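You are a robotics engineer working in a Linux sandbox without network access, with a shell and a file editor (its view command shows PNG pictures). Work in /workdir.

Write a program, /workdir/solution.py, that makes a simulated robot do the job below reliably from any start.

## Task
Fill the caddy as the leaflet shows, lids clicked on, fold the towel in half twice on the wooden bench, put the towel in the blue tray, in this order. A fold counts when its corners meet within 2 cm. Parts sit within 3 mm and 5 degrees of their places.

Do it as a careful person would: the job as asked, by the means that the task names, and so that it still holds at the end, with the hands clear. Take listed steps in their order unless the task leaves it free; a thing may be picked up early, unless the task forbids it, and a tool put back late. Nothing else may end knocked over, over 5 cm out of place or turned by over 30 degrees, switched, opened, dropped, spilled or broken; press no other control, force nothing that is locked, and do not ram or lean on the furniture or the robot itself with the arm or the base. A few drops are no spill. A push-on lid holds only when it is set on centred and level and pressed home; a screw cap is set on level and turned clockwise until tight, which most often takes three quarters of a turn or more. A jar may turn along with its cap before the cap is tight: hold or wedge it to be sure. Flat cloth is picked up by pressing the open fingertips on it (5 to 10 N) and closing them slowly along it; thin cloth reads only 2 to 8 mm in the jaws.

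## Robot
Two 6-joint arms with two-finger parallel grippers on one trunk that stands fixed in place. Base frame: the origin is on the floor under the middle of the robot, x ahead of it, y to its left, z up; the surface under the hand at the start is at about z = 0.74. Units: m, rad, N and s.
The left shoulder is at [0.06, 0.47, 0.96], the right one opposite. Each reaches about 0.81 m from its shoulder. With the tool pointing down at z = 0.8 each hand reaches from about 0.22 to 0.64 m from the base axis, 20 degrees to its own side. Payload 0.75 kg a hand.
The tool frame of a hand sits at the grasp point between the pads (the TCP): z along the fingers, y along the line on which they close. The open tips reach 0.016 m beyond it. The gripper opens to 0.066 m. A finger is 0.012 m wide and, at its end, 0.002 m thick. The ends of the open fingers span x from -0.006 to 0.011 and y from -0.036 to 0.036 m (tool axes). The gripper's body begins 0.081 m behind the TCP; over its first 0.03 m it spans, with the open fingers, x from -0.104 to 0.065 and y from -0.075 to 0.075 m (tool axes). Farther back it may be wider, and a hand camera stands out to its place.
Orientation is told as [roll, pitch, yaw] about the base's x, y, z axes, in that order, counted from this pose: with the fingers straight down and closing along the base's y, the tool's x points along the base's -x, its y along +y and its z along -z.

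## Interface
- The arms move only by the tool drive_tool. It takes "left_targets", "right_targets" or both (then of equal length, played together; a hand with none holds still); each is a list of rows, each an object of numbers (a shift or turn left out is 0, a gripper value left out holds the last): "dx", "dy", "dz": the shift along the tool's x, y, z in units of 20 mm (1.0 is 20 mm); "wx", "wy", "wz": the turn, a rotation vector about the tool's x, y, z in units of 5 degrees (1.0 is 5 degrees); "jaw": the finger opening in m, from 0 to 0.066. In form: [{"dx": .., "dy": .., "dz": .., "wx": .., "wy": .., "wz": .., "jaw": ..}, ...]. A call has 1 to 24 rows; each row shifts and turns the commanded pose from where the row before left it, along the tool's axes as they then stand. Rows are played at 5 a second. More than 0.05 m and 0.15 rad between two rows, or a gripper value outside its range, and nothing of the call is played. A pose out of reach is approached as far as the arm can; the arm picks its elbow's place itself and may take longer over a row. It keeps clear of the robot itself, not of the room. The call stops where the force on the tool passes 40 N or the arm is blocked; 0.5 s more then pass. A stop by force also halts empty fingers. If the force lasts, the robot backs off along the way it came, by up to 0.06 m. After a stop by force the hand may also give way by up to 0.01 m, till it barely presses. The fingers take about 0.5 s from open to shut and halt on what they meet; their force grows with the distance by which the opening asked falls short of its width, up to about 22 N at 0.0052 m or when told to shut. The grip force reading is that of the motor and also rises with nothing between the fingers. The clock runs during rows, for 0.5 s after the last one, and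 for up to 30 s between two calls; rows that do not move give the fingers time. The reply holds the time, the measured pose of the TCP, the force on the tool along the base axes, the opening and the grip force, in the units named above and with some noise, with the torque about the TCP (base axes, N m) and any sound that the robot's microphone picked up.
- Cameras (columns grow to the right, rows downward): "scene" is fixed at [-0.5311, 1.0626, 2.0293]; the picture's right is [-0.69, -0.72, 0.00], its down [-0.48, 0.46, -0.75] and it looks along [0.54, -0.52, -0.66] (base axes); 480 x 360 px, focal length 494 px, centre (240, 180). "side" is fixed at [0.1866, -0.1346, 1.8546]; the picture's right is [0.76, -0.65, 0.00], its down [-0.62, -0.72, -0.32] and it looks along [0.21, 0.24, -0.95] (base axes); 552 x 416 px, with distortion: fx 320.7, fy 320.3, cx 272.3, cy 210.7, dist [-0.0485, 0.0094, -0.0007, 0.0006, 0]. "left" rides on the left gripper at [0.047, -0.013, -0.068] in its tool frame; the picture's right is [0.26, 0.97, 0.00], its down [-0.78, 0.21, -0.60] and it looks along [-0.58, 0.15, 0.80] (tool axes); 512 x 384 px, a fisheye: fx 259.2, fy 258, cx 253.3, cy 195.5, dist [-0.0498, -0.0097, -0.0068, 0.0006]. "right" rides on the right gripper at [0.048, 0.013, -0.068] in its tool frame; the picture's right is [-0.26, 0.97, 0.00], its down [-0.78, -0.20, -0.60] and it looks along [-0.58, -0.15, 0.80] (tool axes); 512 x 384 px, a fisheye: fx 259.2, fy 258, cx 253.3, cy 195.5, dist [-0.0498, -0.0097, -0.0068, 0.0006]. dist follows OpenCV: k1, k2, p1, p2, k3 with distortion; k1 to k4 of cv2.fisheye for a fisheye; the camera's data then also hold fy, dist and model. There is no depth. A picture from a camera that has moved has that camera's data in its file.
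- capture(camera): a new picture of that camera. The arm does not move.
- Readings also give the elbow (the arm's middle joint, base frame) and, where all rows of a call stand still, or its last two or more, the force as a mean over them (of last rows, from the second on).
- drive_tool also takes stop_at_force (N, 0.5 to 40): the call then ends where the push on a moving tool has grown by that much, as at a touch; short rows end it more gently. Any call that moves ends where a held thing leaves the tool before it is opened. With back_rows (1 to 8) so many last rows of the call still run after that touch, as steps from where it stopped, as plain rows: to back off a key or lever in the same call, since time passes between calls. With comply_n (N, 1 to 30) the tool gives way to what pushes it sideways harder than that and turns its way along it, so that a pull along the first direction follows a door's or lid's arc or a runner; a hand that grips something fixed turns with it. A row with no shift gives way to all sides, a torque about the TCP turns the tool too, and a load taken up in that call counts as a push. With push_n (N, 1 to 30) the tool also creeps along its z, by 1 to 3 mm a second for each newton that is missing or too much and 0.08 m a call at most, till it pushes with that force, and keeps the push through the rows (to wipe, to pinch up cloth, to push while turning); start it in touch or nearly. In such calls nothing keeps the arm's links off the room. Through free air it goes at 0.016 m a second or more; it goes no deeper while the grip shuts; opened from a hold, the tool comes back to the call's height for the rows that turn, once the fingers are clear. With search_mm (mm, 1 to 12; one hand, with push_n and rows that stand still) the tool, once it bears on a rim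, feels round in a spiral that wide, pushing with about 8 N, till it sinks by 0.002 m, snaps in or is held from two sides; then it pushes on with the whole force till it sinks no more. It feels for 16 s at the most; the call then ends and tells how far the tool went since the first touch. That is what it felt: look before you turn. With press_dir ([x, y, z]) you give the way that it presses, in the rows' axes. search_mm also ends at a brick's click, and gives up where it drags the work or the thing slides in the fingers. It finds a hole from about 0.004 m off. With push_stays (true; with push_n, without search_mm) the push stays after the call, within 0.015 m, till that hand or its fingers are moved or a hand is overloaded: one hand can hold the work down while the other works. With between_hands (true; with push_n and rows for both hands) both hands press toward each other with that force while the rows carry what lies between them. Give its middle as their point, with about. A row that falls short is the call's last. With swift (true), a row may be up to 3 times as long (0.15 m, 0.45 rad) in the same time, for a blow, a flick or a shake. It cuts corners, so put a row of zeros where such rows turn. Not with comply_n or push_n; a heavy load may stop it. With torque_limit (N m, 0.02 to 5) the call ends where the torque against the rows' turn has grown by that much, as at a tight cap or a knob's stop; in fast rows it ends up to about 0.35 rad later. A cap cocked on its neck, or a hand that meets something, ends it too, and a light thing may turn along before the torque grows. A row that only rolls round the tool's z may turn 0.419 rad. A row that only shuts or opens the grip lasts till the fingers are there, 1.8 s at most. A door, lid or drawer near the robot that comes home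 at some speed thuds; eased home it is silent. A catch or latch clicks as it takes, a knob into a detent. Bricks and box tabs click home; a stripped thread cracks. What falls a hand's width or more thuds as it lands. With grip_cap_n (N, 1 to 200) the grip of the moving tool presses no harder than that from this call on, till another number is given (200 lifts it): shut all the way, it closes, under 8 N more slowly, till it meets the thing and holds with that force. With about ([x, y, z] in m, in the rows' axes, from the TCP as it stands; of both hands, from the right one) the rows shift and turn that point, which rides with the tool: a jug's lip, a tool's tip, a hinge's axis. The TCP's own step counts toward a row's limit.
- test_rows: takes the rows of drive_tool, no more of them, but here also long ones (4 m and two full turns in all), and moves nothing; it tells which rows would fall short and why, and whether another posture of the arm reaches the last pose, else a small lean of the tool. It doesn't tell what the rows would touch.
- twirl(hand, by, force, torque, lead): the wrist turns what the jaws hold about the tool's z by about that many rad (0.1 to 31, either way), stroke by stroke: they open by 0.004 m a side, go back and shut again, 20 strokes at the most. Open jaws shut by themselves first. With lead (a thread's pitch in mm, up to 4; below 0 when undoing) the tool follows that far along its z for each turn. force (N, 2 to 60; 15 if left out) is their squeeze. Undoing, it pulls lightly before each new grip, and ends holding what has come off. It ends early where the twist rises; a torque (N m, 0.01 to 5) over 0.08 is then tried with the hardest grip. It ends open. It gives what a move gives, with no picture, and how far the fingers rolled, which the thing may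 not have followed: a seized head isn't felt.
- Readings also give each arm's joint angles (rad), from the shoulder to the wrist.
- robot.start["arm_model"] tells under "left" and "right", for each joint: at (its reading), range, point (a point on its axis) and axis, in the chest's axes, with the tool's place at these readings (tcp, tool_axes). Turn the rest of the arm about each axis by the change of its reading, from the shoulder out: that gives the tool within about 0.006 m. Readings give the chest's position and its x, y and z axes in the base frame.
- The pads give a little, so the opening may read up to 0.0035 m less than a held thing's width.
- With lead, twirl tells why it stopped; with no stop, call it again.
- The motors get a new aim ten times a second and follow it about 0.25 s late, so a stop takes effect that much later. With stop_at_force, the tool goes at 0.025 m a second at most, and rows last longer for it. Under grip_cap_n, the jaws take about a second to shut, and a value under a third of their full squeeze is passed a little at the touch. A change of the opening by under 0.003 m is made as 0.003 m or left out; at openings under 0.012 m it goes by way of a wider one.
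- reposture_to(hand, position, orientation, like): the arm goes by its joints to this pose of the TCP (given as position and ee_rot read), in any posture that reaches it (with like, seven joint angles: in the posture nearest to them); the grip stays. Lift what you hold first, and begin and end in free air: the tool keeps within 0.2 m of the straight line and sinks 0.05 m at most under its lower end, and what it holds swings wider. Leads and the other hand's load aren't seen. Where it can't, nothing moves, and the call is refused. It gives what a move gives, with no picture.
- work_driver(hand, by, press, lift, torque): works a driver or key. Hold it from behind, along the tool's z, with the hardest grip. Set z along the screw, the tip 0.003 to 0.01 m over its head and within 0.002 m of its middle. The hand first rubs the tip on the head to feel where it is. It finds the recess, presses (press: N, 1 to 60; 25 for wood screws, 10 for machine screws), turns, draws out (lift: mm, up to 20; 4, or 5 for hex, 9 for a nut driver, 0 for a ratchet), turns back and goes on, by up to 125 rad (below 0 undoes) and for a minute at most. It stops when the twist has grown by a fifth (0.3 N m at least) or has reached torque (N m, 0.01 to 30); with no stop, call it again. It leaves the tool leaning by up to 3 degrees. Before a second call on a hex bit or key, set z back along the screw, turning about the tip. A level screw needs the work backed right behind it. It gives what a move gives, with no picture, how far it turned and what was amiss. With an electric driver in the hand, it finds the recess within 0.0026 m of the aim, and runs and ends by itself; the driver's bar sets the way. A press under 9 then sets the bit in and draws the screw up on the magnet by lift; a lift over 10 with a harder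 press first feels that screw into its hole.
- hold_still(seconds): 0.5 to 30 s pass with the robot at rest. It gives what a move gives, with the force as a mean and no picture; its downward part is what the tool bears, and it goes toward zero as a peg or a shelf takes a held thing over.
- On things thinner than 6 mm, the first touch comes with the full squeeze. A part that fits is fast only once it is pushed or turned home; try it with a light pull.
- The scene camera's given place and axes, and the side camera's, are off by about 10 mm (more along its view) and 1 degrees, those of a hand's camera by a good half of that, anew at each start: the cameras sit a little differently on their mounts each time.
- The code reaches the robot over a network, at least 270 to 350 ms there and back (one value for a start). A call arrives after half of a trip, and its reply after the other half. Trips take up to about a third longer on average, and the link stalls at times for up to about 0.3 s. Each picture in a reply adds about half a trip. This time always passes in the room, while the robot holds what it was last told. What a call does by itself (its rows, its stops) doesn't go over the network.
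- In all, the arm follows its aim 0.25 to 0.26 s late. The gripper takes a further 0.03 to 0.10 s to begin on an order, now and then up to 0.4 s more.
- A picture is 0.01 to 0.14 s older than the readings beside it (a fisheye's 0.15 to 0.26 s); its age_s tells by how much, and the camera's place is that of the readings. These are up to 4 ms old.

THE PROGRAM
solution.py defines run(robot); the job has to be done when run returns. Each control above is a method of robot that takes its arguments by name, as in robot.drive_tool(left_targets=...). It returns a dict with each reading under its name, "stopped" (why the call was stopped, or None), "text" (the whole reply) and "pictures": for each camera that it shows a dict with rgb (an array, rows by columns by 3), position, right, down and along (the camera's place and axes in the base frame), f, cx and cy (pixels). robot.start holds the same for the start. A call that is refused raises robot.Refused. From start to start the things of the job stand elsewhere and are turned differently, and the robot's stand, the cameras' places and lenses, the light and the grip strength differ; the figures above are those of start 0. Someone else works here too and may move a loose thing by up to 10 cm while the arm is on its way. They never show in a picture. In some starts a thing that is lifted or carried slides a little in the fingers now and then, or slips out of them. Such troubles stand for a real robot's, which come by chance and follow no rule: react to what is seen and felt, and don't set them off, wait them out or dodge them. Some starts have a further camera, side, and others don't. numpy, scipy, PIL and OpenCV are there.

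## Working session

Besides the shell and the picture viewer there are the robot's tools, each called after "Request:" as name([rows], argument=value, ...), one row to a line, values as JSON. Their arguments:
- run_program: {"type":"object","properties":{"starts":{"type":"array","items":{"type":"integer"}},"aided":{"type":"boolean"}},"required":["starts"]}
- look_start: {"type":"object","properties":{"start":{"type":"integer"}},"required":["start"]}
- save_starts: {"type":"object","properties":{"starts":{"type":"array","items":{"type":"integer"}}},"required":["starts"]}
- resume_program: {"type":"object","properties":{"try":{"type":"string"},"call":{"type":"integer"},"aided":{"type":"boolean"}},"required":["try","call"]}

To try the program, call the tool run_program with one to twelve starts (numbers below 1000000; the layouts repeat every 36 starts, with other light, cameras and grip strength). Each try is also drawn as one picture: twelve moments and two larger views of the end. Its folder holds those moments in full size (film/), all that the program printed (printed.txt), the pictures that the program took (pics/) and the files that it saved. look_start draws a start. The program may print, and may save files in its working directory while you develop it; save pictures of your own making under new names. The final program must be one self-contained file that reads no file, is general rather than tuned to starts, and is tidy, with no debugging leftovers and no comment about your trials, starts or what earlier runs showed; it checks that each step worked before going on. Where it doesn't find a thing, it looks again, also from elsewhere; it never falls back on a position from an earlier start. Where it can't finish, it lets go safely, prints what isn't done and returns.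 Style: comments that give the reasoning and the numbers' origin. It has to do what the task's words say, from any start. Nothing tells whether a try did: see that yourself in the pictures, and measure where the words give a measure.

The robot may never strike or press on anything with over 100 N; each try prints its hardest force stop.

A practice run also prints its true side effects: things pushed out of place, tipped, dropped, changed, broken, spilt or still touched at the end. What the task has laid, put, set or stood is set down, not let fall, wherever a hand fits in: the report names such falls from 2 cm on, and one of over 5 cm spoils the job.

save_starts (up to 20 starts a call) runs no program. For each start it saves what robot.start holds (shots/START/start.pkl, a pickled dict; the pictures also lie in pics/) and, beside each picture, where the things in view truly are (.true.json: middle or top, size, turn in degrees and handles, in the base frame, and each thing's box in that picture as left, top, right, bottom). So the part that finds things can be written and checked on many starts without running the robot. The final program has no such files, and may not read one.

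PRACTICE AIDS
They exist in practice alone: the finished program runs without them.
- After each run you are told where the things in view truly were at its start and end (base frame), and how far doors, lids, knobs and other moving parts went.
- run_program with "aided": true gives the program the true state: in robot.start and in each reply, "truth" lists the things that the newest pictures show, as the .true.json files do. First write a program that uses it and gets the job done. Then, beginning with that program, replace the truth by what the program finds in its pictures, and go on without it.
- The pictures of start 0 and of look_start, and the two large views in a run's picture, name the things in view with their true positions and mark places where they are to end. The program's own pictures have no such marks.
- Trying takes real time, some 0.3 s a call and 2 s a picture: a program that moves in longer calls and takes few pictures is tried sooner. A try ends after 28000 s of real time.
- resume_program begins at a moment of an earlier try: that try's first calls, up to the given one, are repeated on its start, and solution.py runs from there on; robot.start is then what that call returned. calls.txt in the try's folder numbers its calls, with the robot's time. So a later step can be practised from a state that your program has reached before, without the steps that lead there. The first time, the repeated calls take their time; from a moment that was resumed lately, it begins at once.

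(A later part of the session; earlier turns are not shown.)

Request:
run_program(starts=[0,36,72,108])

```text
start 0: the program ran to its end; ended at 78 s after 61 calls; force stops 0; side effects: none; picture: runs/007_start0/film.png
truly, at the start (base frame, m): topping caddy middle [0.378, 0.372, 0.755], turned -93.0 degrees; syrup bottle middle [0.579, 0.334, 0.799], turned -173.0 degrees; oil bottle middle [0.547, 0.628, 0.799], turned -78.0 degrees; sugar shaker middle [0.42, 0.554, 0.772], turned -99.0 degrees; cocoa shaker middle [0.645, 0.557, 0.772], turned 7.0 degrees; bottle lid middle [0.398, 0.484, 0.757], turned -155.0 degrees; bottle lid middle [0.356, 0.554, 0.757], turned 43.0 degrees; shaker lid middle [0.754, 0.345, 0.747], turned -170.0 degrees; shaker lid middle [0.609, 0.406, 0.747], turned -11.0 degrees; towel middle [0.452, 0.054, 0.741], its own corners [[0.286, -0.179, 0.741], [0.604, -0.183, 0.741], [0.611, 0.279, 0.741], [0.294, 0.282, 0.743]], 100% lying open; wooden bench top [0.56, 0.05, 0.74], turned -90.0 degrees; blue tray top [0.415, -0.315, 0.745], turned -90.0 degrees; blue tray middle [0.415, -0.315, 0.755], turned -90.0 degrees
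truly, at the end (base frame, m): topping caddy middle [0.378, 0.372, 0.755], turned -93.0 degrees; syrup bottle middle [0.579, 0.334, 0.799], turned -173.0 degrees; oil bottle middle [0.547, 0.628, 0.799], turned -78.0 degrees; sugar shaker middle [0.42, 0.554, 0.772], turned -99.0 degrees; cocoa shaker middle [0.645, 0.557, 0.772], turned 7.0 degrees; bottle lid middle [0.398, 0.484, 0.757], turned -155.0 degrees; bottle lid middle [0.356, 0.554, 0.757], turned 43.0 degrees; shaker lid middle [0.754, 0.345, 0.747], turned -170.0 degrees; shaker lid middle [0.609, 0.406, 0.747], turned -11.0 degrees; towel middle [0.452, 0.054, 0.741], its own corners [[0.286, -0.179, 0.741], [0.604, -0.183, 0.741], [0.611, 0.279, 0.741], [0.294, 0.282, 0.743]], 100% lying open; wooden bench top [0.56, 0.05, 0.74], turned -90.0 degrees; blue tray top [0.415, -0.315, 0.745], turned -90.0 degrees; blue tray middle [0.415, -0.315, 0.755], turned -90.0 degrees

start 36: the program ran to its end; ended at 88 s after 43 calls; force stops 0; side effects: none; picture: runs/007_start36/film.png
truly, at the start (base frame, m): topping caddy middle [0.378, 0.372, 0.755], turned -93.0 degrees; syrup bottle middle [0.579, 0.334, 0.799], turned -173.0 degrees; oil bottle middle [0.546, 0.628, 0.799], turned -78.0 degrees; sugar shaker middle [0.42, 0.554, 0.772], turned -99.0 degrees; cocoa shaker middle [0.645, 0.557, 0.772], turned 7.0 degrees; bottle lid middle [0.398, 0.484, 0.757], turned -155.0 degrees; bottle lid middle [0.355, 0.554, 0.757], turned 43.0 degrees; shaker lid middle [0.754, 0.345, 0.747], turned -170.0 degrees; shaker lid middle [0.609, 0.406, 0.747], turned -11.0 degrees; towel middle [0.452, 0.054, 0.741], its own corners [[0.286, -0.179, 0.741], [0.604, -0.183, 0.741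], [0.611, 0.279, 0.741], [0.294, 0.282, 0.743]], 100% lying open; wooden bench top [0.56, 0.05, 0.74], turned -90.0 degrees; blue tray top [0.415, -0.315, 0.745], turned -90.0 degrees; blue tray middle [0.415, -0.315, 0.755], turned -90.0 degrees
truly, at the end (base frame, m): topping caddy middle [0.378, 0.372, 0.755], turned -93.0 degrees; syrup bottle middle [0.579, 0.334, 0.799], turned -173.0 degrees; oil bottle middle [0.546, 0.628, 0.799], turned -78.0 degrees; sugar shaker middle [0.42, 0.554, 0.772], turned -99.0 degrees; cocoa shaker middle [0.645, 0.557, 0.772], turned 7.0 degrees; bottle lid middle [0.398, 0.484, 0.757], turned -155.0 degrees; bottle lid middle [0.355, 0.554, 0.757], turned 43.0 degrees; shaker lid middle [0.754, 0.345, 0.747], turned -170.0 degrees; shaker lid middle [0.609, 0.406, 0.747], turned -11.0 degrees; towel middle [0.452, 0.054, 0.741], its own corners [[0.286, -0.179, 0.741], [0.604, -0.183, 0.741], [0.611, 0.279, 0.741], [0.294, 0.282, 0.743]], 100% lying open; wooden bench top [0.56, 0.05, 0.74], turned -90.0 degrees; blue tray top [0.415, -0.315, 0.745], turned -90.0 degrees; blue tray middle [0.415, -0.315, 0.755], turned -90.0 degrees

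start 72: the program ran to its end; ended at 59 s after 33 calls; force stops 0; side effects: none; picture: runs/007_start72/film.png
truly, at the start (base frame, m): topping caddy middle [0.378, 0.372, 0.755], turned -93.0 degrees; syrup bottle middle [0.579, 0.334, 0.799], turned -173.0 degrees; oil bottle middle [0.546, 0.628, 0.799], turned -78.0 degrees; sugar shaker middle [0.42, 0.554, 0.772], turned -99.0 degrees; cocoa shaker middle [0.645, 0.557, 0.772], turned 7.0 degrees; bottle lid middle [0.398, 0.484, 0.757], turned -155.0 degrees; bottle lid middle [0.355, 0.554, 0.757], turned 43.0 degrees; shaker lid middle [0.754, 0.345, 0.747], turned -170.0 degrees; shaker lid middle [0.609, 0.406, 0.747], turned -11.0 degrees; towel middle [0.452, 0.054, 0.741], its own corners [[0.286, -0.179, 0.741], [0.604, -0.183, 0.741], [0.611, 0.279, 0.741], [0.294, 0.282, 0.743]], 100% lying open; wooden bench top [0.56, 0.05, 0.74], turned -90.0 degrees; blue tray top [0.415, -0.315, 0.745], turned -90.0 degrees; blue tray middle [0.415, -0.315, 0.755], turned -90.0 degrees
truly, at the end (base frame, m): topping caddy middle [0.378, 0.372, 0.755], turned -93.0 degrees; syrup bottle middle [0.579, 0.334, 0.799], turned -173.0 degrees; oil bottle middle [0.546, 0.628, 0.799], turned -78.0 degrees; sugar shaker middle [0.42, 0.554, 0.772], turned -99.0 degrees; cocoa shaker middle [0.645, 0.557, 0.772], turned 7.0 degrees; bottle lid middle [0.398, 0.484, 0.757], turned -155.0 degrees; bottle lid middle [0.355, 0.554, 0.757], turned 43.0 degrees; shaker lid middle [0.754, 0.345, 0.747], turned -170.0 degrees; shaker lid middle [0.609, 0.406, 0.747], turned -11.0 degrees; towel middle [0.452, 0.054, 0.741], its own corners [[0.286, -0.179, 0.741], [0.604, -0.183, 0.741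], [0.611, 0.279, 0.741], [0.294, 0.282, 0.743]], 100% lying open; wooden bench top [0.56, 0.05, 0.74], turned -90.0 degrees; blue tray top [0.415, -0.315, 0.745], turned -90.0 degrees; blue tray middle [0.415, -0.315, 0.755], turned -90.0 degrees

start 108: the program ran to its end; ended at 75 s after 57 calls; force stops 0; side effects: none; picture: runs/007_start108/film.png
truly, at the start (base frame, m): topping caddy middle [0.378, 0.372, 0.755], turned -93.0 degrees; syrup bottle middle [0.579, 0.334, 0.799], turned -173.0 degrees; oil bottle middle [0.546, 0.628, 0.799], turned -78.0 degrees; sugar shaker middle [0.42, 0.554, 0.772], turned -99.0 degrees; cocoa shaker middle [0.645, 0.557, 0.772], turned 7.0 degrees; bottle lid middle [0.398, 0.484, 0.757], turned -155.0 degrees; bottle lid middle [0.355, 0.554, 0.757], turned 43.0 degrees; shaker lid middle [0.754, 0.345, 0.747], turned -170.0 degrees; shaker lid middle [0.609, 0.406, 0.747], turned -11.0 degrees; towel middle [0.452, 0.054, 0.741], its own corners [[0.286, -0.179, 0.741], [0.604, -0.183, 0.741], [0.611, 0.279, 0.741], [0.294, 0.282, 0.743]], 100% lying open; wooden bench top [0.56, 0.05, 0.74], turned -90.0 degrees; blue tray top [0.415, -0.315, 0.745], turned -90.0 degrees; blue tray middle [0.415, -0.315, 0.755], turned -90.0 degrees; topping set leaflet middle [0.769, 0.044, 0.873], turned -84.0 degrees
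truly, at the end (base frame, m): topping caddy middle [0.378, 0.372, 0.755], turned -93.0 degrees; syrup bottle middle [0.579, 0.334, 0.799], turned -173.0 degrees; oil bottle middle [0.546, 0.628, 0.799], turned -78.0 degrees; sugar shaker middle [0.42, 0.554, 0.772], turned -99.0 degrees; cocoa shaker middle [0.645, 0.557, 0.772], turned 7.0 degrees; bottle lid middle [0.398, 0.484, 0.757], turned -155.0 degrees; bottle lid middle [0.355, 0.554, 0.757], turned 43.0 degrees; shaker lid middle [0.754, 0.345, 0.747], turned -170.0 degrees; shaker lid middle [0.609, 0.406, 0.747], turned -11.0 degrees; towel middle [0.452, 0.054, 0.741], its own corners [[0.286, -0.179, 0.741], [0.604, -0.183, 0.741], [0.611, 0.279, 0.741], [0.294, 0.282, 0.743]], 100% lying open; wooden bench top [0.56, 0.05, 0.74], turned -90.0 degrees; blue tray top [0.415, -0.315, 0.745], turned -90.0 degrees; blue tray middle [0.415, -0.315, 0.755], turned -90.0 degrees; topping set leaflet middle [0.769, 0.044, 0.873], turned -84.0 degrees
```

```bash
cd /workdir; for s in 0 36 72 108; do echo == $s; cat runs/007_start$s/out.txt | tr -s ' '; done
```

```text
== 0
start 1.8 cmd [0. 0. 0.] meas [2.6 2.7 4.2] [-0.17 -0.63 -0.12] [1.9, 1.2, 4.0]
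0 3.1 cmd [1.5 0. 0. ] meas [1.8 2.6 2. ] [-0.11 -0.17 -0.11] [-3.2, 2.2, 0.6]
0 4.3 cmd [3. 0. 0.] meas [1.7 2.5 1.2] [ 0. 0. -0.11] [-5.1, 1.8, 0.1]
0 5.7 cmd [4.5 0. 0. ] meas [2. 2.4 0.1] [ 0. 0.17 -0.11] [-5.4, 2.5, -1.1]
0 7.0 cmd [6. 0. 0.] meas [ 3. 2.3 -0.1] [ 0. 0.17 -0.11] [-5.4, 1.8, 0.3]
0 8.3 cmd [7.5 0. 0. ] meas [4.3 1.7 0.8] [ 0. 0.11 -0.11] [-6.4, 2.0, -0.9]
0 9.6 cmd [6. 0. 0.] meas [4.5 1.6 0.9] [ 0. 0.11 -0.11] [-3.2, 1.9, -0.1]
0 10.8 cmd [4.5 0. 0. ] meas [4.6 1.5 0.9] [ 0. 0.11 -0.11] [0.2, 0.4, 0.1]
0 12.1 cmd [3. 0. 0.] meas [5. 1.3 0.8] [-0.11 -0.11 -0.11] [4.0, -0.4, 0.7]
0 13.3 cmd [1.5 0. 0. ] meas [3.9 1.1 0. ] [ 0. 0. -0.11] [5.8, -0.9, -0.9]
0 14.6 cmd [0. 0. 0.] meas [ 1.8 1.6 -1.2] [ 0.11 0.29 -0.11] [6.6, -1.0, -1.3]
0 15.8 cmd [-1.5 0. 0. ] meas [ 1.5 1.6 -0.4] [ 0. 0.17 -0.11] [7.3, -1.2, -1.0]
0 17.1 cmd [-3. 0. 0.] meas [-0.8 1.4 -0.6] [0. 0.17 0. ] [6.4, -1.3, -1.1]
0 18.5 cmd [-4.5 0. 0. ] meas [-2.4 1. -0.5] [0. 0.29 0. ] [7.8, -0.7, -0.4]
0 19.8 cmd [-6. 0. 0.] meas [-4.2 1.7 -0.3] [0. 0.29 0. ] [7.7, -1.4, -1.9]
0 21.0 cmd [-7.5 0. 0. ] meas [-5.7 1.3 -0.2] [0. 0.29 0. ] [7.3, -0.4, -0.6]
0 22.3 cmd [-6. 0. 0.] meas [-5.8 1.3 -0.2] [0. 0.29 0. ] [2.3, -0.1, -1.0]
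0 23.6 cmd [-4.5 0. 0. ] meas [-5.8 1.2 -0.1] [0. 0.29 0. ] [-2.3, 1.3, -0.7]
0 24.9 cmd [-3. 0. 0.] meas [-5.6 1.2 0. ] [0. 0.17 0. ] [-4.3, 2.0, -0.8]
0 26.2 cmd [-1.5 0. 0. ] meas [-4.4 0.7 -0.1] [0. 0.17 0. ] [-6.0, 1.6, -0.5]
0 27.5 cmd [0. 0. 0.] meas [-3.2 0.4 -0.4] [0. 0.17 0. ] [-5.9, 0.5, -0.4]
1 28.8 cmd [0. 1.5 0. ] meas [-2.4 0.8 -0.3] [ 0. 0.29 -0.11] [-5.7, 1.3, -0.6]
1 30.1 cmd [0. 3. 0.] meas [-2.1 2.1 -0.3] [ 0. 0.17 -0.11] [-2.8, -1.1, -0.4]
1 31.4 cmd [0. 4.5 0. ] meas [-1.3 3.9 -0.1] [ 0. 0.17 -0.11] [-2.3, -0.1, -0.2]
1 32.7 cmd [0. 6. 0.] meas [-1.1 4.8 -0.2] [ 0. 0.17 -0.11] [-1.5, -0.8, -0.2]
1 33.9 cmd [0. 7.5 0. ] meas [-0.7 5.9 -0.1] [ 0. 0.17 -0.11] [1.5, -1.1, -0.5]
1 35.2 cmd [0. 6. 0.] meas [-0.7 5.9 -0.1] [ 0. 0.11 -0.11] [0.4, 0.9, 0.8]
1 36.4 cmd [0. 4.5 0. ] meas [-0.8 5.5 -0.1] [ 0. 0.11 -0.11] [-0.1, 0.6, -0.4]
1 37.8 cmd [0. 3. 0.] meas [-0.7 4.9 -0.1] [ 0. 0.11 -0.11] [-0.5, 2.3, 0.5]
1 39.0 cmd [0. 1.5 0. ] meas [-1.2 3.3 -0.2] [ 0. 0.11 -0.11] [-2.0, 1.2, -0.1]
1 40.2 cmd [0. 0. 0.] meas [-1.3 2. 0.1] [0. 0.11 0. ] [-3.8, 2.1, 0.4]
1 41.5 cmd [ 0. -1.5 0. ] meas [-1.4 0.8 0.1] [0. 0.11 0. ] [-3.9, 2.3, 0.4]
1 42.8 cmd [ 0. -3. 0.] meas [-1.9 -0.7 -0.8] [0. 0.23 0. ] [-3.8, 3.1, 0.1]
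1 44.0 cmd [ 0. -4.5 0. ] meas [-2.2 -2.1 -0.8] [0. 0.23 0. ] [-5.4, 2.8, -1.8]
1 45.3 cmd [ 0. -6. 0.] meas [-1.9 -3.6 -0.5] [0. 0.23 0. ] [-4.2, 1.8, -0.3]
1 46.6 cmd [ 0. -7.5 0. ] meas [-2.1 -5. -0.2] [0. 0.23 0. ] [-5.5, 3.0, -0.6]
1 47.8 cmd [ 0. -6. 0.] meas [-1.8 -5.1 -0.2] [0. 0.23 0. ] [-4.2, 2.9, -0.3]
1 49.1 cmd [ 0. -4.5 0. ] meas [-1.7 -5.2 0. ] [0. 0.23 0. ] [-2.7, 0.5, -1.0]
1 50.4 cmd [ 0. -3. 0.] meas [-1.2 -4.2 -0.1] [ 0. 0.23 -0.11] [-1.0, -1.4, -1.2]
1 51.6 cmd [ 0. -1.5 0. ] meas [-0.7 -3. 0. ] [ 0. 0.23 -0.11] [1.4, -1.4, -1.0]
1 52.9 cmd [0. 0. 0.] meas [-0.4 -2. 0.2] [0. 0.11 0. ] [0.7, -1.9, 1.1]
2 54.1 cmd [0. 0. 1.5] meas [-0.9 -1.7 0.2] [ 0. 0.29 -0.06] [2.4, -2.5, -1.4]
2 55.4 cmd [0. 0. 3.] meas [-1.5 -1.5 0.3] [ 0.12 0.46 -0.12] [1.5, -1.5, -3.1]
2 56.7 cmd [0. 0. 4.5] meas [-2. -0.5 0.5] [ 0.11 0.69 -0. ] [1.4, -2.0, -3.6]
2 57.9 cmd [0. 0. 6.] meas [-3.2 -0.3 1.7] [ 0.17 0.92 -0. ] [0.2, -1.3, -4.8]
2 59.2 cmd [0. 0. 7.5] meas [-3.4 0. 2.8] [ 0.17 0.92 -0. ] [0.0, -1.1, -4.3]
2 60.4 cmd [0. 0. 6.] meas [-2.9 -0.1 3. ] [ 0.06 0.69 -0. ] [1.2, -1.9, -1.7]
2 61.7 cmd [0. 0. 4.5] meas [-2.3 -0.5 3.2] [ 0.11 0.46 -0. ] [-0.6, 0.5, -2.0]
2 63.0 cmd [0. 0. 3.] meas [-0.8 -0.7 3.1] [0. 0.11 0. ] [1.3, -1.0, -0.1]
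2 64.3 cmd [0. 0. 1.5] meas [-0.3 -0.8 3.1] [-0.11 -0.11 -0. ] [-0.9, -1.5, 1.6]
2 65.5 cmd [0. 0. 0.] meas [ 0.9 -1.3 3. ] [-0.17 -0.4 -0. ] [1.2, -0.8, 2.7]
2 66.8 cmd [ 0. 0. -1.5] meas [ 1.5 -1.5 2.4] [-0.17 -0.52 -0. ] [0.5, -0.3, 2.7]
2 68.1 cmd [ 0. 0. -3.] meas [ 1.4 -1.4 0.2] [-0.34 -0.63 -0. ] [0.4, -1.2, 2.5]
2 69.3 cmd [ 0. 0. -4.5] meas [ 1.8 -1.6 -1. ] [-0.34 -0.63 -0. ] [0.8, -0.3, 2.8]
2 70.6 cmd [ 0. 0. -6.] meas [ 2.2 -1.4 -2.5] [-0.34 -0.63 -0. ] [1.4, -0.6, 2.9]
2 71.8 cmd [ 0. 0. -7.5] meas [ 2. -1.3 -4.2] [-0.34 -0.63 -0. ] [1.2, -1.0, 2.6]
2 73.1 cmd [ 0. 0. -6.] meas [ 0.3 -0.9 -4.2] [-0.23 -0.17 -0. ] [-1.2, -0.2, -0.2]
2 74.3 cmd [ 0. 0. -4.5] meas [ 0.1 -0.5 -4.4] [-0.11 -0.11 -0. ] [-1.0, 0.6, -0.2]
2 75.6 cmd [ 0. 0. -3.] meas [-0.7 -0.5 -4.1] [0. 0.23 0. ] [-1.3, -0.7, -1.1]
2 76.8 cmd [ 0. 0. -1.5] meas [-2.2 0.1 -4. ] [ 0.11 0.57 -0. ] [-1.3, 0.0, -2.8]
2 78.1 cmd [0. 0. 0.] meas [-2.7 0.3 -3.8] [ 0.11 0.69 -0. ] [-0.5, -0.6, -3.4]
== 36
start 1.9 cmd [0. 0. 0.] meas [0.1 2. 2. ] [ 0.17 0.11 -0.11] [-1.4, 2.0, 1.7]
raw 4.4 cmd [0. 0. 0.] meas [2.5 1. 3.6] [ 0.11 -0.29 -0.11] [1.6, 0.8, 2.7]
dither 0.008 10 7.5 cmd [0. 0. 0.] meas [-1.9 2.3 -2.1] [ 0.57 0.57 -0.12] [-3.9, 2.3, -2.1]
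raw 10.0 cmd [0. 0. 0.] meas [-2.9 3.7 -0.2] [ 0.52 0.4 -0. ] [-5.7, 4.0, 0.3]
dither 0.012 10 13.0 cmd [0. 0. 0.] meas [-2. 2.1 -0.8] [ 0.63 0.4 -0.12] [-3.8, 2.1, -0.6]
raw 15.5 cmd [0. 0. 0.] meas [-2.1 3. -1.3] [ 0.4 0.4 -0.12] [-5.2, 3.1, -0.1]
dither 0.008 10 18.5 cmd [0. 0. 0.] meas [-2.1 1.4 -2.6] [ 0.52 0.69 -0. ] [-1.5, -0.1, -1.1]
raw 21.0 cmd [0. 0. 0.] meas [2.7 2.2 0.7] [ 0.29 -0.11 0.11] [4.2, 0.5, 0.9]
dither 0.012 10 24.1 cmd [0. 0. 0.] meas [-0.7 1.4 -1.6] [ 0.52 0.4 -0.12] [-0.6, -1.1, -0.8]
raw 26.6 cmd [0. 0. 0.] meas [-2.5 0.1 -0.7] [ 0.52 0.23 -0. ] [-5.9, 1.5, -1.4]
dither 0.008 10 29.6 cmd [0. 0. 0.] meas [-1.2 0.5 -1.4] [ 0.4 0.4 -0.12] [0.0, -0.7, -1.3]
raw 32.1 cmd [0. 0. 0.] meas [ 2.4 1.7 -1.9] [ 0.34 0.23 -0.12] [6.4, -0.7, -0.6]
dither 0.012 10 35.2 cmd [0. 0. 0.] meas [-1.7 1.1 -3.7] [ 0.69 0.63 -0.12] [2.4, -0.5, -2.9]
raw 37.6 cmd [0. 0. 0.] meas [-2.4 0.6 -1.9] [ 0.52 -0. -0.29] [-6.5, 0.9, -0.6]
dither 0.008 10 40.7 cmd [0. 0. 0.] meas [-1.9 0.9 -2.5] [ 0.52 0.57 -0. ] [1.6, -0.1, -1.5]
raw 43.2 cmd [0. 0. 0.] meas [-0.8 2.2 0.8] [0.29 0. 0. ] [-2.9, 1.5, 0.4]
dither 0.012 16 47.4 cmd [0. 0. 0.] meas [-0.2 1.6 -1.4] [0.29 0.17 0.11] [0.5, -0.2, -0.4]
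raw 49.9 cmd [0. 0. 0.] meas [-3.3 1.9 -0.9] [0.29 0.11 0.11] [-5.7, 1.6, -0.2]
dither 0.008 16 54.1 cmd [0. 0. 0.] meas [ 1.2 -0.3 -0.5] [ 0.17 -0.11 -0.11] [-0.6, -0.8, -0.4]
raw 56.6 cmd [0. 0. 0.] meas [-2. 3.1 -1. ] [ 0.4 0.29 -0.06] [-5.4, 3.2, -0.7]
dither 0.012 16 60.9 cmd [0. 0. 0.] meas [2.4 0.3 0.2] [ 0.23 -0.4 -0.23] [4.1, -1.7, -1.3]
raw 63.4 cmd [0. 0. 0.] meas [ 2.2 -1.6 -0.8] [ 0.29 -0. -0.29] [6.2, -2.6, -0.4]
dither 0.008 16 67.6 cmd [0. 0. 0.] meas [ 0.8 1.1 -0.4] [ 0.4 -0. -0.4] [0.1, 0.7, -1.2]
raw 70.1 cmd [0. 0. 0.] meas [ 2.2 1.8 -1.2] [ 0.4 0.17 -0.29] [7.6, -1.5, -1.4]
dither 0.012 16 74.3 cmd [0. 0. 0.] meas [ 1.2 0.9 -1.4] [ 0.4 0.11 -0.4 ] [4.8, -1.9, -2.1]
raw 76.8 cmd [0. 0. 0.] meas [ 1. -0.1 -0.7] [0.4 0. 0. ] [6.5, -3.5, 0.3]
dither 0.008 16 81.1 cmd [0. 0. 0.] meas [1.8 0.7 1.2] [ 0.4 -0.23 -0.23] [0.6, 0.8, 0.1]
raw 83.6 cmd [0. 0. 0.] meas [ 3.5 -1. -1. ] [ 0.52 0.11 -0.4 ] [5.6, -2.4, -2.1]
dither 0.012 16 87.8 cmd [0. 0. 0.] meas [ 2.6 1. -0.2] [ 0.29 -0.12 -0.29] [3.4, 0.1, -1.6]
== 72
start 1.9 cmd [0. 0. 0.] meas [2.3 0.3 3.5] [ 0.17 -0.52 0.12] [1.0, 0.6, 3.1]
raw 4.3 cmd [0. 0. 0.] meas [0.7 1.5 1.9] [ 0.29 -0.29 0.12] [3.1, 0.4, 2.5]
approach 6.5 cmd [0. 0. 0.] meas [3.8 1.4 3.7] [ 0.17 -0.46 0.12] [1.9, 1.6, 2.4]
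raw 8.9 cmd [0. 0. 0.] meas [ 0.5 4. -1.5] [ 0.52 0.4 -0. ] [-6.0, 3.4, 0.3]
approach 11.1 cmd [0. 0. 0.] meas [2.8 2.5 0.4] [ 0.4 -0.11 0.11] [4.4, -0.5, 1.4]
raw 13.5 cmd [0. 0. 0.] meas [-2.5 3.7 -2.7] [0.52 0.4 0.11] [-5.4, 1.9, -0.8]
approach 15.7 cmd [0. 0. 0.] meas [3.2 1.4 2.2] [ 0.29 -0.4 0.12] [1.2, 0.3, 3.2]
raw 18.1 cmd [0. 0. 0.] meas [2.1 2.7 1. ] [ 0.29 -0.29 0.12] [2.3, -0.5, 2.1]
approach 20.3 cmd [0. 0. 0.] meas [4.1 0.5 3.1] [ 0.17 -0.52 0.12] [2.0, 1.6, 3.6]
raw 22.7 cmd [0. 0. 0.] meas [-2. 2.8 -1.2] [0.52 0.12 0.17] [-6.1, 1.0, -0.4]
approach 24.9 cmd [0. 0. 0.] meas [3.6 1.8 3.7] [ 0.29 -0.52 0.12] [1.8, 0.5, 2.4]
raw 27.2 cmd [0. 0. 0.] meas [ 2.1 0.7 -1.3] [0.52 0.12 0.11] [6.5, -1.1, -1.7]
approach 29.4 cmd [0. 0. 0.] meas [4.2 1.6 3.4] [ 0.29 -0.52 0.12] [1.2, 0.9, 2.4]
raw 31.8 cmd [0. 0. 0.] meas [-3.2 1. 1.6] [0.52 0.11 0.06] [-5.8, 1.3, -0.8]
approach 34.0 cmd [0. 0. 0.] meas [3.5 1.1 4.7] [ 0.29 -0.57 0.12] [0.5, -0.6, 3.5]
raw 36.4 cmd [0. 0. 0.] meas [-0.5 1.8 5.7] [ 0.4 -0.11 0. ] [-1.8, 2.5, 0.7]
approach 38.6 cmd [0. 0. 0.] meas [3.9 3.8 3.3] [ 0.29 -0.52 0.12] [1.5, 1.0, 3.7]
raw 41.0 cmd [0. 0. 0.] meas [-2.2 1.5 -1.6] [0.52 0.23 0.11] [-6.1, 0.4, -0.6]
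approach 43.2 cmd [0. 0. 0.] meas [3.4 0.6 3. ] [ 0.29 -0.52 0.12] [0.8, 1.0, 3.0]
raw 45.6 cmd [0. 0. 0.] meas [-3.7 2.3 -1.6] [0.52 0.29 0.11] [-5.2, 2.6, 0.0]
approach 47.8 cmd [0. 0. 0.] meas [4.4 1.7 3.7] [ 0.29 -0.52 0.12] [0.6, 0.7, 2.3]
still 52.6 cmd [0. 0. 0.] meas [3.4 1.8 3.1] [ 0.29 -0.4 0.12] [1.4, 0.4, 2.4]
hold 58.4 cmd [0. 0. 0.] meas [2.8 1.7 2.7] [ 0.29 -0.29 0. ] [-0.3, 1.1, 2.1]
== 108
start 1.8 cmd [0. 0. 0.] meas [ 3. -1.3 4.2] [-0.23 -0.57 0.17] [1.9, 0.4, 4.0]
raw 4.4 cmd [0. 0. 0.] meas [1.4 0.8 2.9] [-0.11 -0.17 0.11] [3.9, -0.8, 2.1]
 loop 5.7 cmd [-1.4 -0.8 -2.9] meas [-0.4 -0.4 0.7] [-0.11 -0.29 0.11] [3.2, -0.5, 1.7]
 loop 7.0 cmd [-1. -0.4 -3.6] meas [-2.1 0.2 -1.7] [ 0.17 0.52 -0.06] [-4.0, 1.4, 0.8]
 loop 8.3 cmd [ 1.1 -0.6 -1.9] meas [-1. 0.2 -2. ] [ 0.29 0.29 -0.12] [-5.2, 2.5, -0.6]
 loop 9.6 cmd [ 2.1 -0.8 0.1] meas [-0.1 0.2 -1.8] [ 0.23 -0. -0.11] [-1.1, 0.0, -0.9]
 loop 10.9 cmd [ 2.2 -1. 1.9] meas [-0.4 -0.8 -1.5] [-0.06 0.17 -0.23] [-2.7, -0.3, -2.8]
raw 13.5 cmd [0. 0. 0.] meas [-2.2 3.1 0.4] [-0.11 0.23 0.11] [-5.6, 3.1, -0.8]
 loop 14.8 cmd [ 2.2 -3.1 -0.4] meas [-0.1 -0.3 -0.6] [ 0.11 0.17 -0.23] [-3.6, 2.5, -0.5]
 loop 16.0 cmd [ 2.3 -2.8 0.2] meas [ 0.6 -0.6 -0.3] [0.11 0. 0. ] [-5.8, 2.4, -0.2]
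 loop 17.3 cmd [ 1.7 -2.2 0.5] meas [ 0.8 -0.7 -0.2] [0.11 0. 0. ] [-1.7, 1.1, -0.9]
 loop 18.6 cmd [ 0.9 -1.5 0.7] meas [ 0.9 -0.8 -0.1] [0.11 0. 0. ] [-1.3, 1.5, -0.5]
 loop 19.9 cmd [-0. -0.7 0.8] meas [ 0.8 -2. 0.6] [-0.29 -0.11 -0.11] [7.1, -3.0, -0.7]
raw 22.5 cmd [0. 0. 0.] meas [-2.6 2.5 -0.6] [ 0.17 0.17 -0.23] [-5.3, 2.6, 0.0]
 loop 23.8 cmd [ 2.6 -2.5 0.6] meas [ 1.1 -0.8 0.1] [0.11 0.11 0.23] [-5.4, 3.4, -1.1]
 loop 25.1 cmd [ 1.5 -1.7 0.5] meas [ 1.2 -1.1 0.2] [-0. 0.11 0.23] [-4.4, 1.8, 0.2]
 loop 26.4 cmd [ 0.3 -0.6 0.3] meas [ 1.9 -1.5 -1.1] [-0.17 -0.4 -0.17] [5.8, -3.0, -0.7]
 loop 27.7 cmd [-1.6 0.9 1.4] meas [-0.1 -0.8 -0.5] [-0.11 0.11 -0.17] [6.7, -2.3, -1.4]
 loop 29.0 cmd [-1.5 1.7 1.9] meas [-1. -0.5 1.2] [-0.11 0.11 -0.17] [6.3, -2.5, -1.4]
raw 31.6 cmd [0. 0. 0.] meas [2.7 1.4 3.2] [-0.11 -0.4 -0.11] [2.9, 0.4, 1.5]
 loop 32.9 cmd [-2.7 -1.4 -3.2] meas [0.7 0.4 1.7] [-0.11 -0.06 -0. ] [0.9, 0.7, 2.5]
 loop 34.3 cmd [-3.4 -1.8 -4.9] meas [-0.1 0.2 -0.8] [0. 0. 0.] [0.9, 0.7, 3.0]
 loop 35.5 cmd [-3.3 -2. -4.1] meas [-1. -0.1 -1.8] [0. 0.11 0. ] [2.3, 0.1, 2.3]
 loop 36.8 cmd [-2.3 -1.9 -2.3] meas [-1.4 -0.3 -1.9] [ 0.11 0.23 -0. ] [-2.0, 1.4, 0.5]
 loop 38.4 cmd [-0.9 -1.6 -0.4] meas [-1.7 0. -2.2] [ 0.29 0.4 -0. ] [-2.4, 1.5, -2.2]
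raw 41.0 cmd [0. 0. 0.] meas [-2.5 -0.2 0. ] [ 0.29 0.11 -0.11] [-5.5, 1.0, -1.0]
 loop 42.3 cmd [2.5 0.2 0. ] meas [ 0.3 -0.7 0. ] [-0.17 0. -0.11] [-4.8, 0.4, -0.2]
 loop 43.6 cmd [2.2 0.9 0. ] meas [ 0.7 0. -0.1] [-0.17 -0.11 -0.11] [-2.3, -0.9, 0.0]
 loop 44.9 cmd [1.5 0.9 0.1] meas [-0.1 0.3 0.1] [-0.11 0.17 0.11] [-4.9, 1.3, 0.3]
 loop 46.2 cmd [1.6 0.6 0. ] meas [0.6 1.8 0.2] [0.29 0. 0.17] [-3.5, 2.1, -0.5]
 loop 47.4 cmd [ 1. -1.2 -0.2] meas [0.7 1.3 0.3] [0.29 0. 0.17] [-3.2, 2.1, 0.0]
raw 50.1 cmd [0. 0. 0.] meas [ 4.3 0.6 -1.5] [0.17 0. 0.11] [7.7, -1.5, -0.9]
 loop 51.4 cmd [-4.3 -0.6 1.5] meas [-0.5 0.7 0. ] [0.17 0.11 0.11] [6.9, -1.3, -1.5]
 loop 52.7 cmd [-3.8 -1.3 1.5] meas [-1.7 -2.2 1.2] [-0.17 0.11 -0.11] [6.3, -3.2, -0.7]
 loop 54.0 cmd [-2.1 0.9 0.3] meas [-0.3 -1.5 1.1] [-0.29 -0.23 -0.29] [2.6, -1.4, 1.7]
 loop 55.3 cmd [-1.8 2.4 -0.8] meas [-0.4 -1.1 1. ] [-0.29 -0.23 -0.29] [1.2, -1.6, 2.5]
 loop 56.5 cmd [-1.4 3.5 -1.8] meas [-0.7 1.3 0.4] [ 0.11 -0. -0.23] [-3.3, 0.7, 1.1]
raw 59.3 cmd [0. 0. 0.] meas [-1. -0.5 2.4] [ 0. 0. -0.11] [-6.4, 1.0, -0.8]
 loop 60.6 cmd [ 1. 0.5 -2.4] meas [ 0.3 -0.5 0.7] [ 0. 0. -0.29] [-3.0, 0.6, 1.2]
 loop 61.9 cmd [ 0.7 1. -3.1] meas [2.5 0. 0.3] [-0.11 -0.52 -0. ] [0.3, -0.8, 2.5]
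 loop 63.2 cmd [-1.8 1. -3.4] meas [1.3 0.6 0. ] [ 0. -0.11 0.23] [1.1, 0.6, 2.3]
 loop 64.5 cmd [-3.1 0.4 -3.4] meas [-0.6 0.3 -1.5] [-0.12 0.23 0.4 ] [3.9, -1.4, 1.8]
 loop 65.8 cmd [-2.5 0.1 -1.9] meas [-1.4 0.8 -1.5] [-0. 0.52 0.4 ] [0.2, 0.8, -0.3]
raw 68.4 cmd [0. 0. 0.] meas [-0.4 1.1 0.5] [-0. -0.11 -0.06] [-2.0, 2.2, 1.8]
 loop 69.7 cmd [ 0.4 -1.1 -0.5] meas [-0.5 1. -0.8] [ 0. 0.11 -0.11] [-3.8, 1.9, -0.4]
 loop 71.0 cmd [ 0.9 -2.1 0.3] meas [-0.7 0.5 -0.8] [ 0.11 0.17 -0.11] [-6.0, 4.2, -1.5]
 loop 72.3 cmd [ 1.6 -2.6 1.1] meas [-0.3 -1.2 0.2] [-0. 0.11 0.11] [-5.7, 2.1, 0.2]
 loop 73.6 cmd [ 1.9 -1.4 0.9] meas [ 0.2 -0.9 0.4] [0.11 0. 0.11] [-1.3, 1.4, -0.7]
 loop 74.9 cmd [ 1.7 -0.5 0.5] meas [ 0.9 -1.3 0.5] [ 0. -0.11 0.11] [-1.2, 0.1, -0.6]
```

```bash
cd /workdir; ls; ls dev runs; cat dev/lib0.py; cat dev/cam.py; cat dev/kin.py
```

```text
dev
pics
runs
shots
solution.py
start0
tab.py
view
dev:
__pycache__
cam.py
cams005.pkl
fit0.py
kin.py
lib0.py
sheet.py
t1.py
t2.py
t3.py
t4.py
t5.py

runs:
003_start34
004_start0
005_start0
005_start1
005_start2
005_start3
006_start0
006_start110
006_start38
006_start74
007_start0
007_start108
007_start36
007_start72
import numpy as np, pickle, time, math
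from scipy.spatial.transform import Rotation as Rot
np.set_printoptions(precision=4, suppress=True, linewidth=200)
R0=np.diag([-1.,1,-1])
def rot_of(e): return Rot.from_euler('xyz',e).as_matrix()@R0
def rv(v): return Rot.from_rotvec(v).as_matrix()
def logR(R): return Rot.from_matrix(R).as_rotvec()
def Rz(a): return rv([0,0,a])
SH={'left':np.array([0.06,0.47,0.96]),'right':np.array([0.06,-0.47,0.96])}
def tool_R(yaw=0,tilt=0,heading=None):
    # tool down, turned by yaw; then leaned by tilt so that fingers point along heading
    if heading is None: heading=yaw
    ax=Rz(heading)@np.array([0,-1.,0])
    return rv(ax*tilt)@Rz(yaw)@R0
def heading(h,p): 
    d=np.asarray(p)-SH[h]; return math.atan2(d[1],d[0])
class Bot:
    def __init__(s,robot):
        s.r=robot; s.last=robot.start; s.log=[]; s.pics=[]
        s.cmd={}; s.jaw={}
        for h in SH: s.sync(h); s.jaw[h]=min(0.066,s.last[h+'_opening'])
    def pose(s,h): return np.array(s.last[h+'_position']),rot_of(s.last[h+'_ee_rot'])
    def sync(s,h): s.cmd[h]=s.pose(h)
    def call(s,name,**kw):
        r=getattr(s.r,name)(**kw)
        if 'left_position' in r: s.last=r
        s.log.append(dict(name=name,kw=kw,cmd=dict(s.cmd),reply={k:v for k,v in r.items() if k!='pictures'}))
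        return r
    def rows(s,h,poses):
        p,R=s.cmd[h]; out=[]
        for w in poses:
            d=R.T@(w[0]-p)/0.02; a=logR(R.T@w[1])/math.radians(5)
            row=dict(zip(('dx','dy','dz','wx','wy','wz'),map(float,(*d,*a))))
            if len(w)>2 and w[2] is not None: row['jaw']=float(w[2]); s.jaw[h]=w[2]
            out.append(row); p,R=w[0],w[1]
        s.cmd[h]=(p,R); return out
    def play(s,paths,**kw):
        n=max(len(v) for v in paths.values())
        paths={h:list(v)+[v[-1]]*(n-len(v)) for h,v in paths.items()}
        for i in range(0,n,24):
            a={h+'_targets':s.rows(h,v[i:i+24]) for h,v in paths.items()}
            r=s.call('drive_tool',**a,**kw)
            if r['stopped']: print('STOPPED',r['stopped']); break
        return r
    def line(s,h,way,step=0.04,turn=0.13,jaw=None,start=None,n=None):
        p,R=start or s.cmd[h]; out=[]
        for p1,R1 in way:
            p1=np.array(p1,float); R1=R if R1 is None else R1
            w=logR(R.T@R1); m=n or max(1,math.ceil(np.linalg.norm(p1-p)/step),math.ceil(np.linalg.norm(w)/turn))
            out+=[(p+(p1-p)*k/m,R@rv(w*k/m),jaw) for k in range(1,m+1)]
            p,R=p1,R1
        return out
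    def go(s,h,p,R=None,step=0.04,jaw=None,still=1,**kw):
        L=s.line(h,[(p,R)],step,jaw=jaw)
        return s.play({h:L+[L[-1]]*still},**kw)
    def look(s,cam,tag=''):
        r=s.call('capture',camera=cam); p=dict(r['pictures'][cam]); p.update(cam=cam,tag=tag,truth=r.get('truth'),reading={k:v for k,v in s.last.items() if k not in('pictures','truth','text')},call=len(s.log))
        s.pics.append(p); return p
    def show(s,h,tag=''):
        p,R=s.pose(h); c=s.cmd[h]; r=s.last
        snd=[l for l in r['text'].split('\n') if 'sound' in l or 'heard' in l]
        print(f"[{len(s.log)}] t={r['t']} {tag} {h} p={p} e={(p-c[0])*1000} eR={np.degrees(logR(R@c[1].T)).round(1)} F={r[h+'_contact_force']} jaw={r[h+'_opening']} g={r[h+'_gripper_force']} {r['stopped'] or ''} {snd or ''}")
    def save(s): pickle.dump(dict(start=s.r.start,log=s.log,pics=s.pics),open('log.pkl','wb'))
def things(r,name): return [t for t in r['truth'] if t['name']==name]
import os,sys
def startno(): return int(os.getcwd().split('start')[-1].split('_')[0])
def quiet():
    sys.stdout=open('out.txt','w',buffering=1)
import numpy as np, cv2, math
from lib0 import *
class Cam:
    def __init__(s,pic,R=None,p=None):
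        s.pic=pic; s.rgb=pic['rgb']
        if R is None:
            R=np.array([pic['right'],pic['down'],pic['along']]).T
            u,_,vt=np.linalg.svd(R); R=u@vt
        s.R=R; s.p=np.array(pic['position']) if p is None else p
        s.f=np.array([pic['f'],pic.get('fy',pic['f'])]); s.c=np.array([pic['cx'],pic['cy']]); s.k=pic.get('dist'); s.model=pic.get('model')
    def moved(s,x): return Cam(s.pic,rv(x[3:6])@s.R,s.p+x[:3])
    def proj(s,P):
        Q=(np.asarray(P)-s.p)@s.R
        if s.model=='fisheye':
            r=np.hypot(Q[...,0],Q[...,1])+1e-12; t=np.arctan2(r,Q[...,2]); t2=np.minimum(t,1.35)**2; k=s.k
            d=t*(1+t2*(k[0]+t2*(k[1]+t2*(k[2]+t2*k[3]))))
            return Q[...,:2]*(d/r)[...,None]*s.f+s.c
        u=Q[...,:2]/Q[...,2:]
        if s.model=='radial':
            k=s.k; r2=(u**2).sum(-1,keepdims=True); x,y=u[...,:1],u[...,1:]
            u=u*(1+k[0]*r2+k[1]*r2**2)+np.concatenate([2*k[2]*x*y+k[3]*(r2+2*x*x),k[2]*(r2+2*y*y)+2*k[3]*x*y],-1)
        return u*s.f+s.c
    def ray(s,uv):
        u=(np.asarray(uv,float)-s.c)/s.f
        if s.model=='fisheye':
            d=np.linalg.norm(u,axis=-1)+1e-12; t=d.copy(); k=s.k
            for _ in range(12):
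                t2=np.minimum(t,1.35)**2; t=d/(1+t2*(k[0]+t2*(k[1]+t2*(k[2]+t2*k[3]))))
            q=np.concatenate([u*(np.sin(t)/d)[...,None],np.cos(t)[...,None]],-1)
        else:
            v=u.copy()
            if s.model=='radial':
                for _ in range(8):
                    r2=(v**2).sum(-1,keepdims=True); v=u/(1+s.k[0]*r2+s.k[1]*r2**2)
            q=np.concatenate([v,np.ones_like(v[...,:1])],-1); q/=np.linalg.norm(q,axis=-1,keepdims=True)
        return q@s.R.T
    def hit(s,uv,z):
        d=s.ray(uv); return s.p+d*((z-s.p[2])/d[...,2])[...,None]
def circle(c,r,z,n=48):
    a=np.linspace(0,2*np.pi,n,endpoint=False); return np.c_[c[0]+r*np.cos(a),c[1]+r*np.sin(a),np.full(n,z)]
def draw(im,cam,P,S,col=(0,255,0),closed=True):
    uv=(cam.proj(P)+0.5)*S-0.5
    cv2.polylines(im,[np.round(np.clip(uv,-5000,5000)*16).astype(np.int32)],closed,col,1,cv2.LINE_AA,4)
def overlay(cam,truth,S=2):
    im=cv2.resize(cam.rgb,None,fx=S,fy=S,interpolation=cv2.INTER_CUBIC)
    for t in truth:
        n=t['name']
        if n=='topping caddy':
            c=np.array(t['centre']); R=Rz(math.radians(t['yaw']))
            sq=np.array([[1,1],[1,-1],[-1,-1],[-1,1],[1,1]])*0.066
            P=np.vstack([np.linspace(sq[i],sq[i+1],10) for i in range(4)]); P=np.c_[P,np.full(len(P),0.015)]@R.T+c
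            draw(im,cam,P,S)
            for a in(-1,1):
                for b in (-1,1): draw(im,cam,circle(c+R@[a*0.03,b*0.03,0],0.021,0.77),S)
        elif 'bottle' in n or 'shaker' in n:
            for z in t['foot_top_z']: draw(im,cam,circle(t['centre'],t['size'][0]/2 if z<0.85 else 0.002,z),S)
        elif n=='towel':
            for c in t['corners']: draw(im,cam,circle(c,0.002,c[2]),S)
    return im
from lib0 import *
def fk(model,q,chest=np.array([0,0,0.96]),full=False):
    R=np.eye(3); t=np.zeros(3); ax=[];pt=[]
    for a,p,q0,qq in zip(model['axis'],model['point'],model['at'],q):
        a=np.array(a);p=np.array(p); ax.append(R@a); pt.append(R@p+t+chest)
        if np.linalg.norm(a)<0.5: continue
        Rj=rv(a/np.linalg.norm(a)*(qq-q0)); t=t+R@(p-Rj@p); R=R@Rj
    out=R@np.array(model['tcp'])+t+chest,R@np.array(model['tool_axes']).T
    return (*out,np.array(ax),np.array(pt)) if full else out
IDX=[0,1,3,4,5,6]
def jac(model,q):
    p,R,ax,pt=fk(model,q,full=True); ax=ax[IDX]; pt=pt[IDX]
    return p,R,np.vstack([np.cross(ax,p-pt).T,ax.T])
def ik(model,p,R,q0,it=20):
    q=np.array(q0,float)
    for _ in range(it):
        p1,R1,J=jac(model,q); e=np.r_[p-p1,logR(R@R1.T)]
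        if np.abs(e).max()<1e-7: break
        q[IDX]+=np.linalg.solve(J.T@J+1e-6*np.eye(6),J.T@e)
    return q
```

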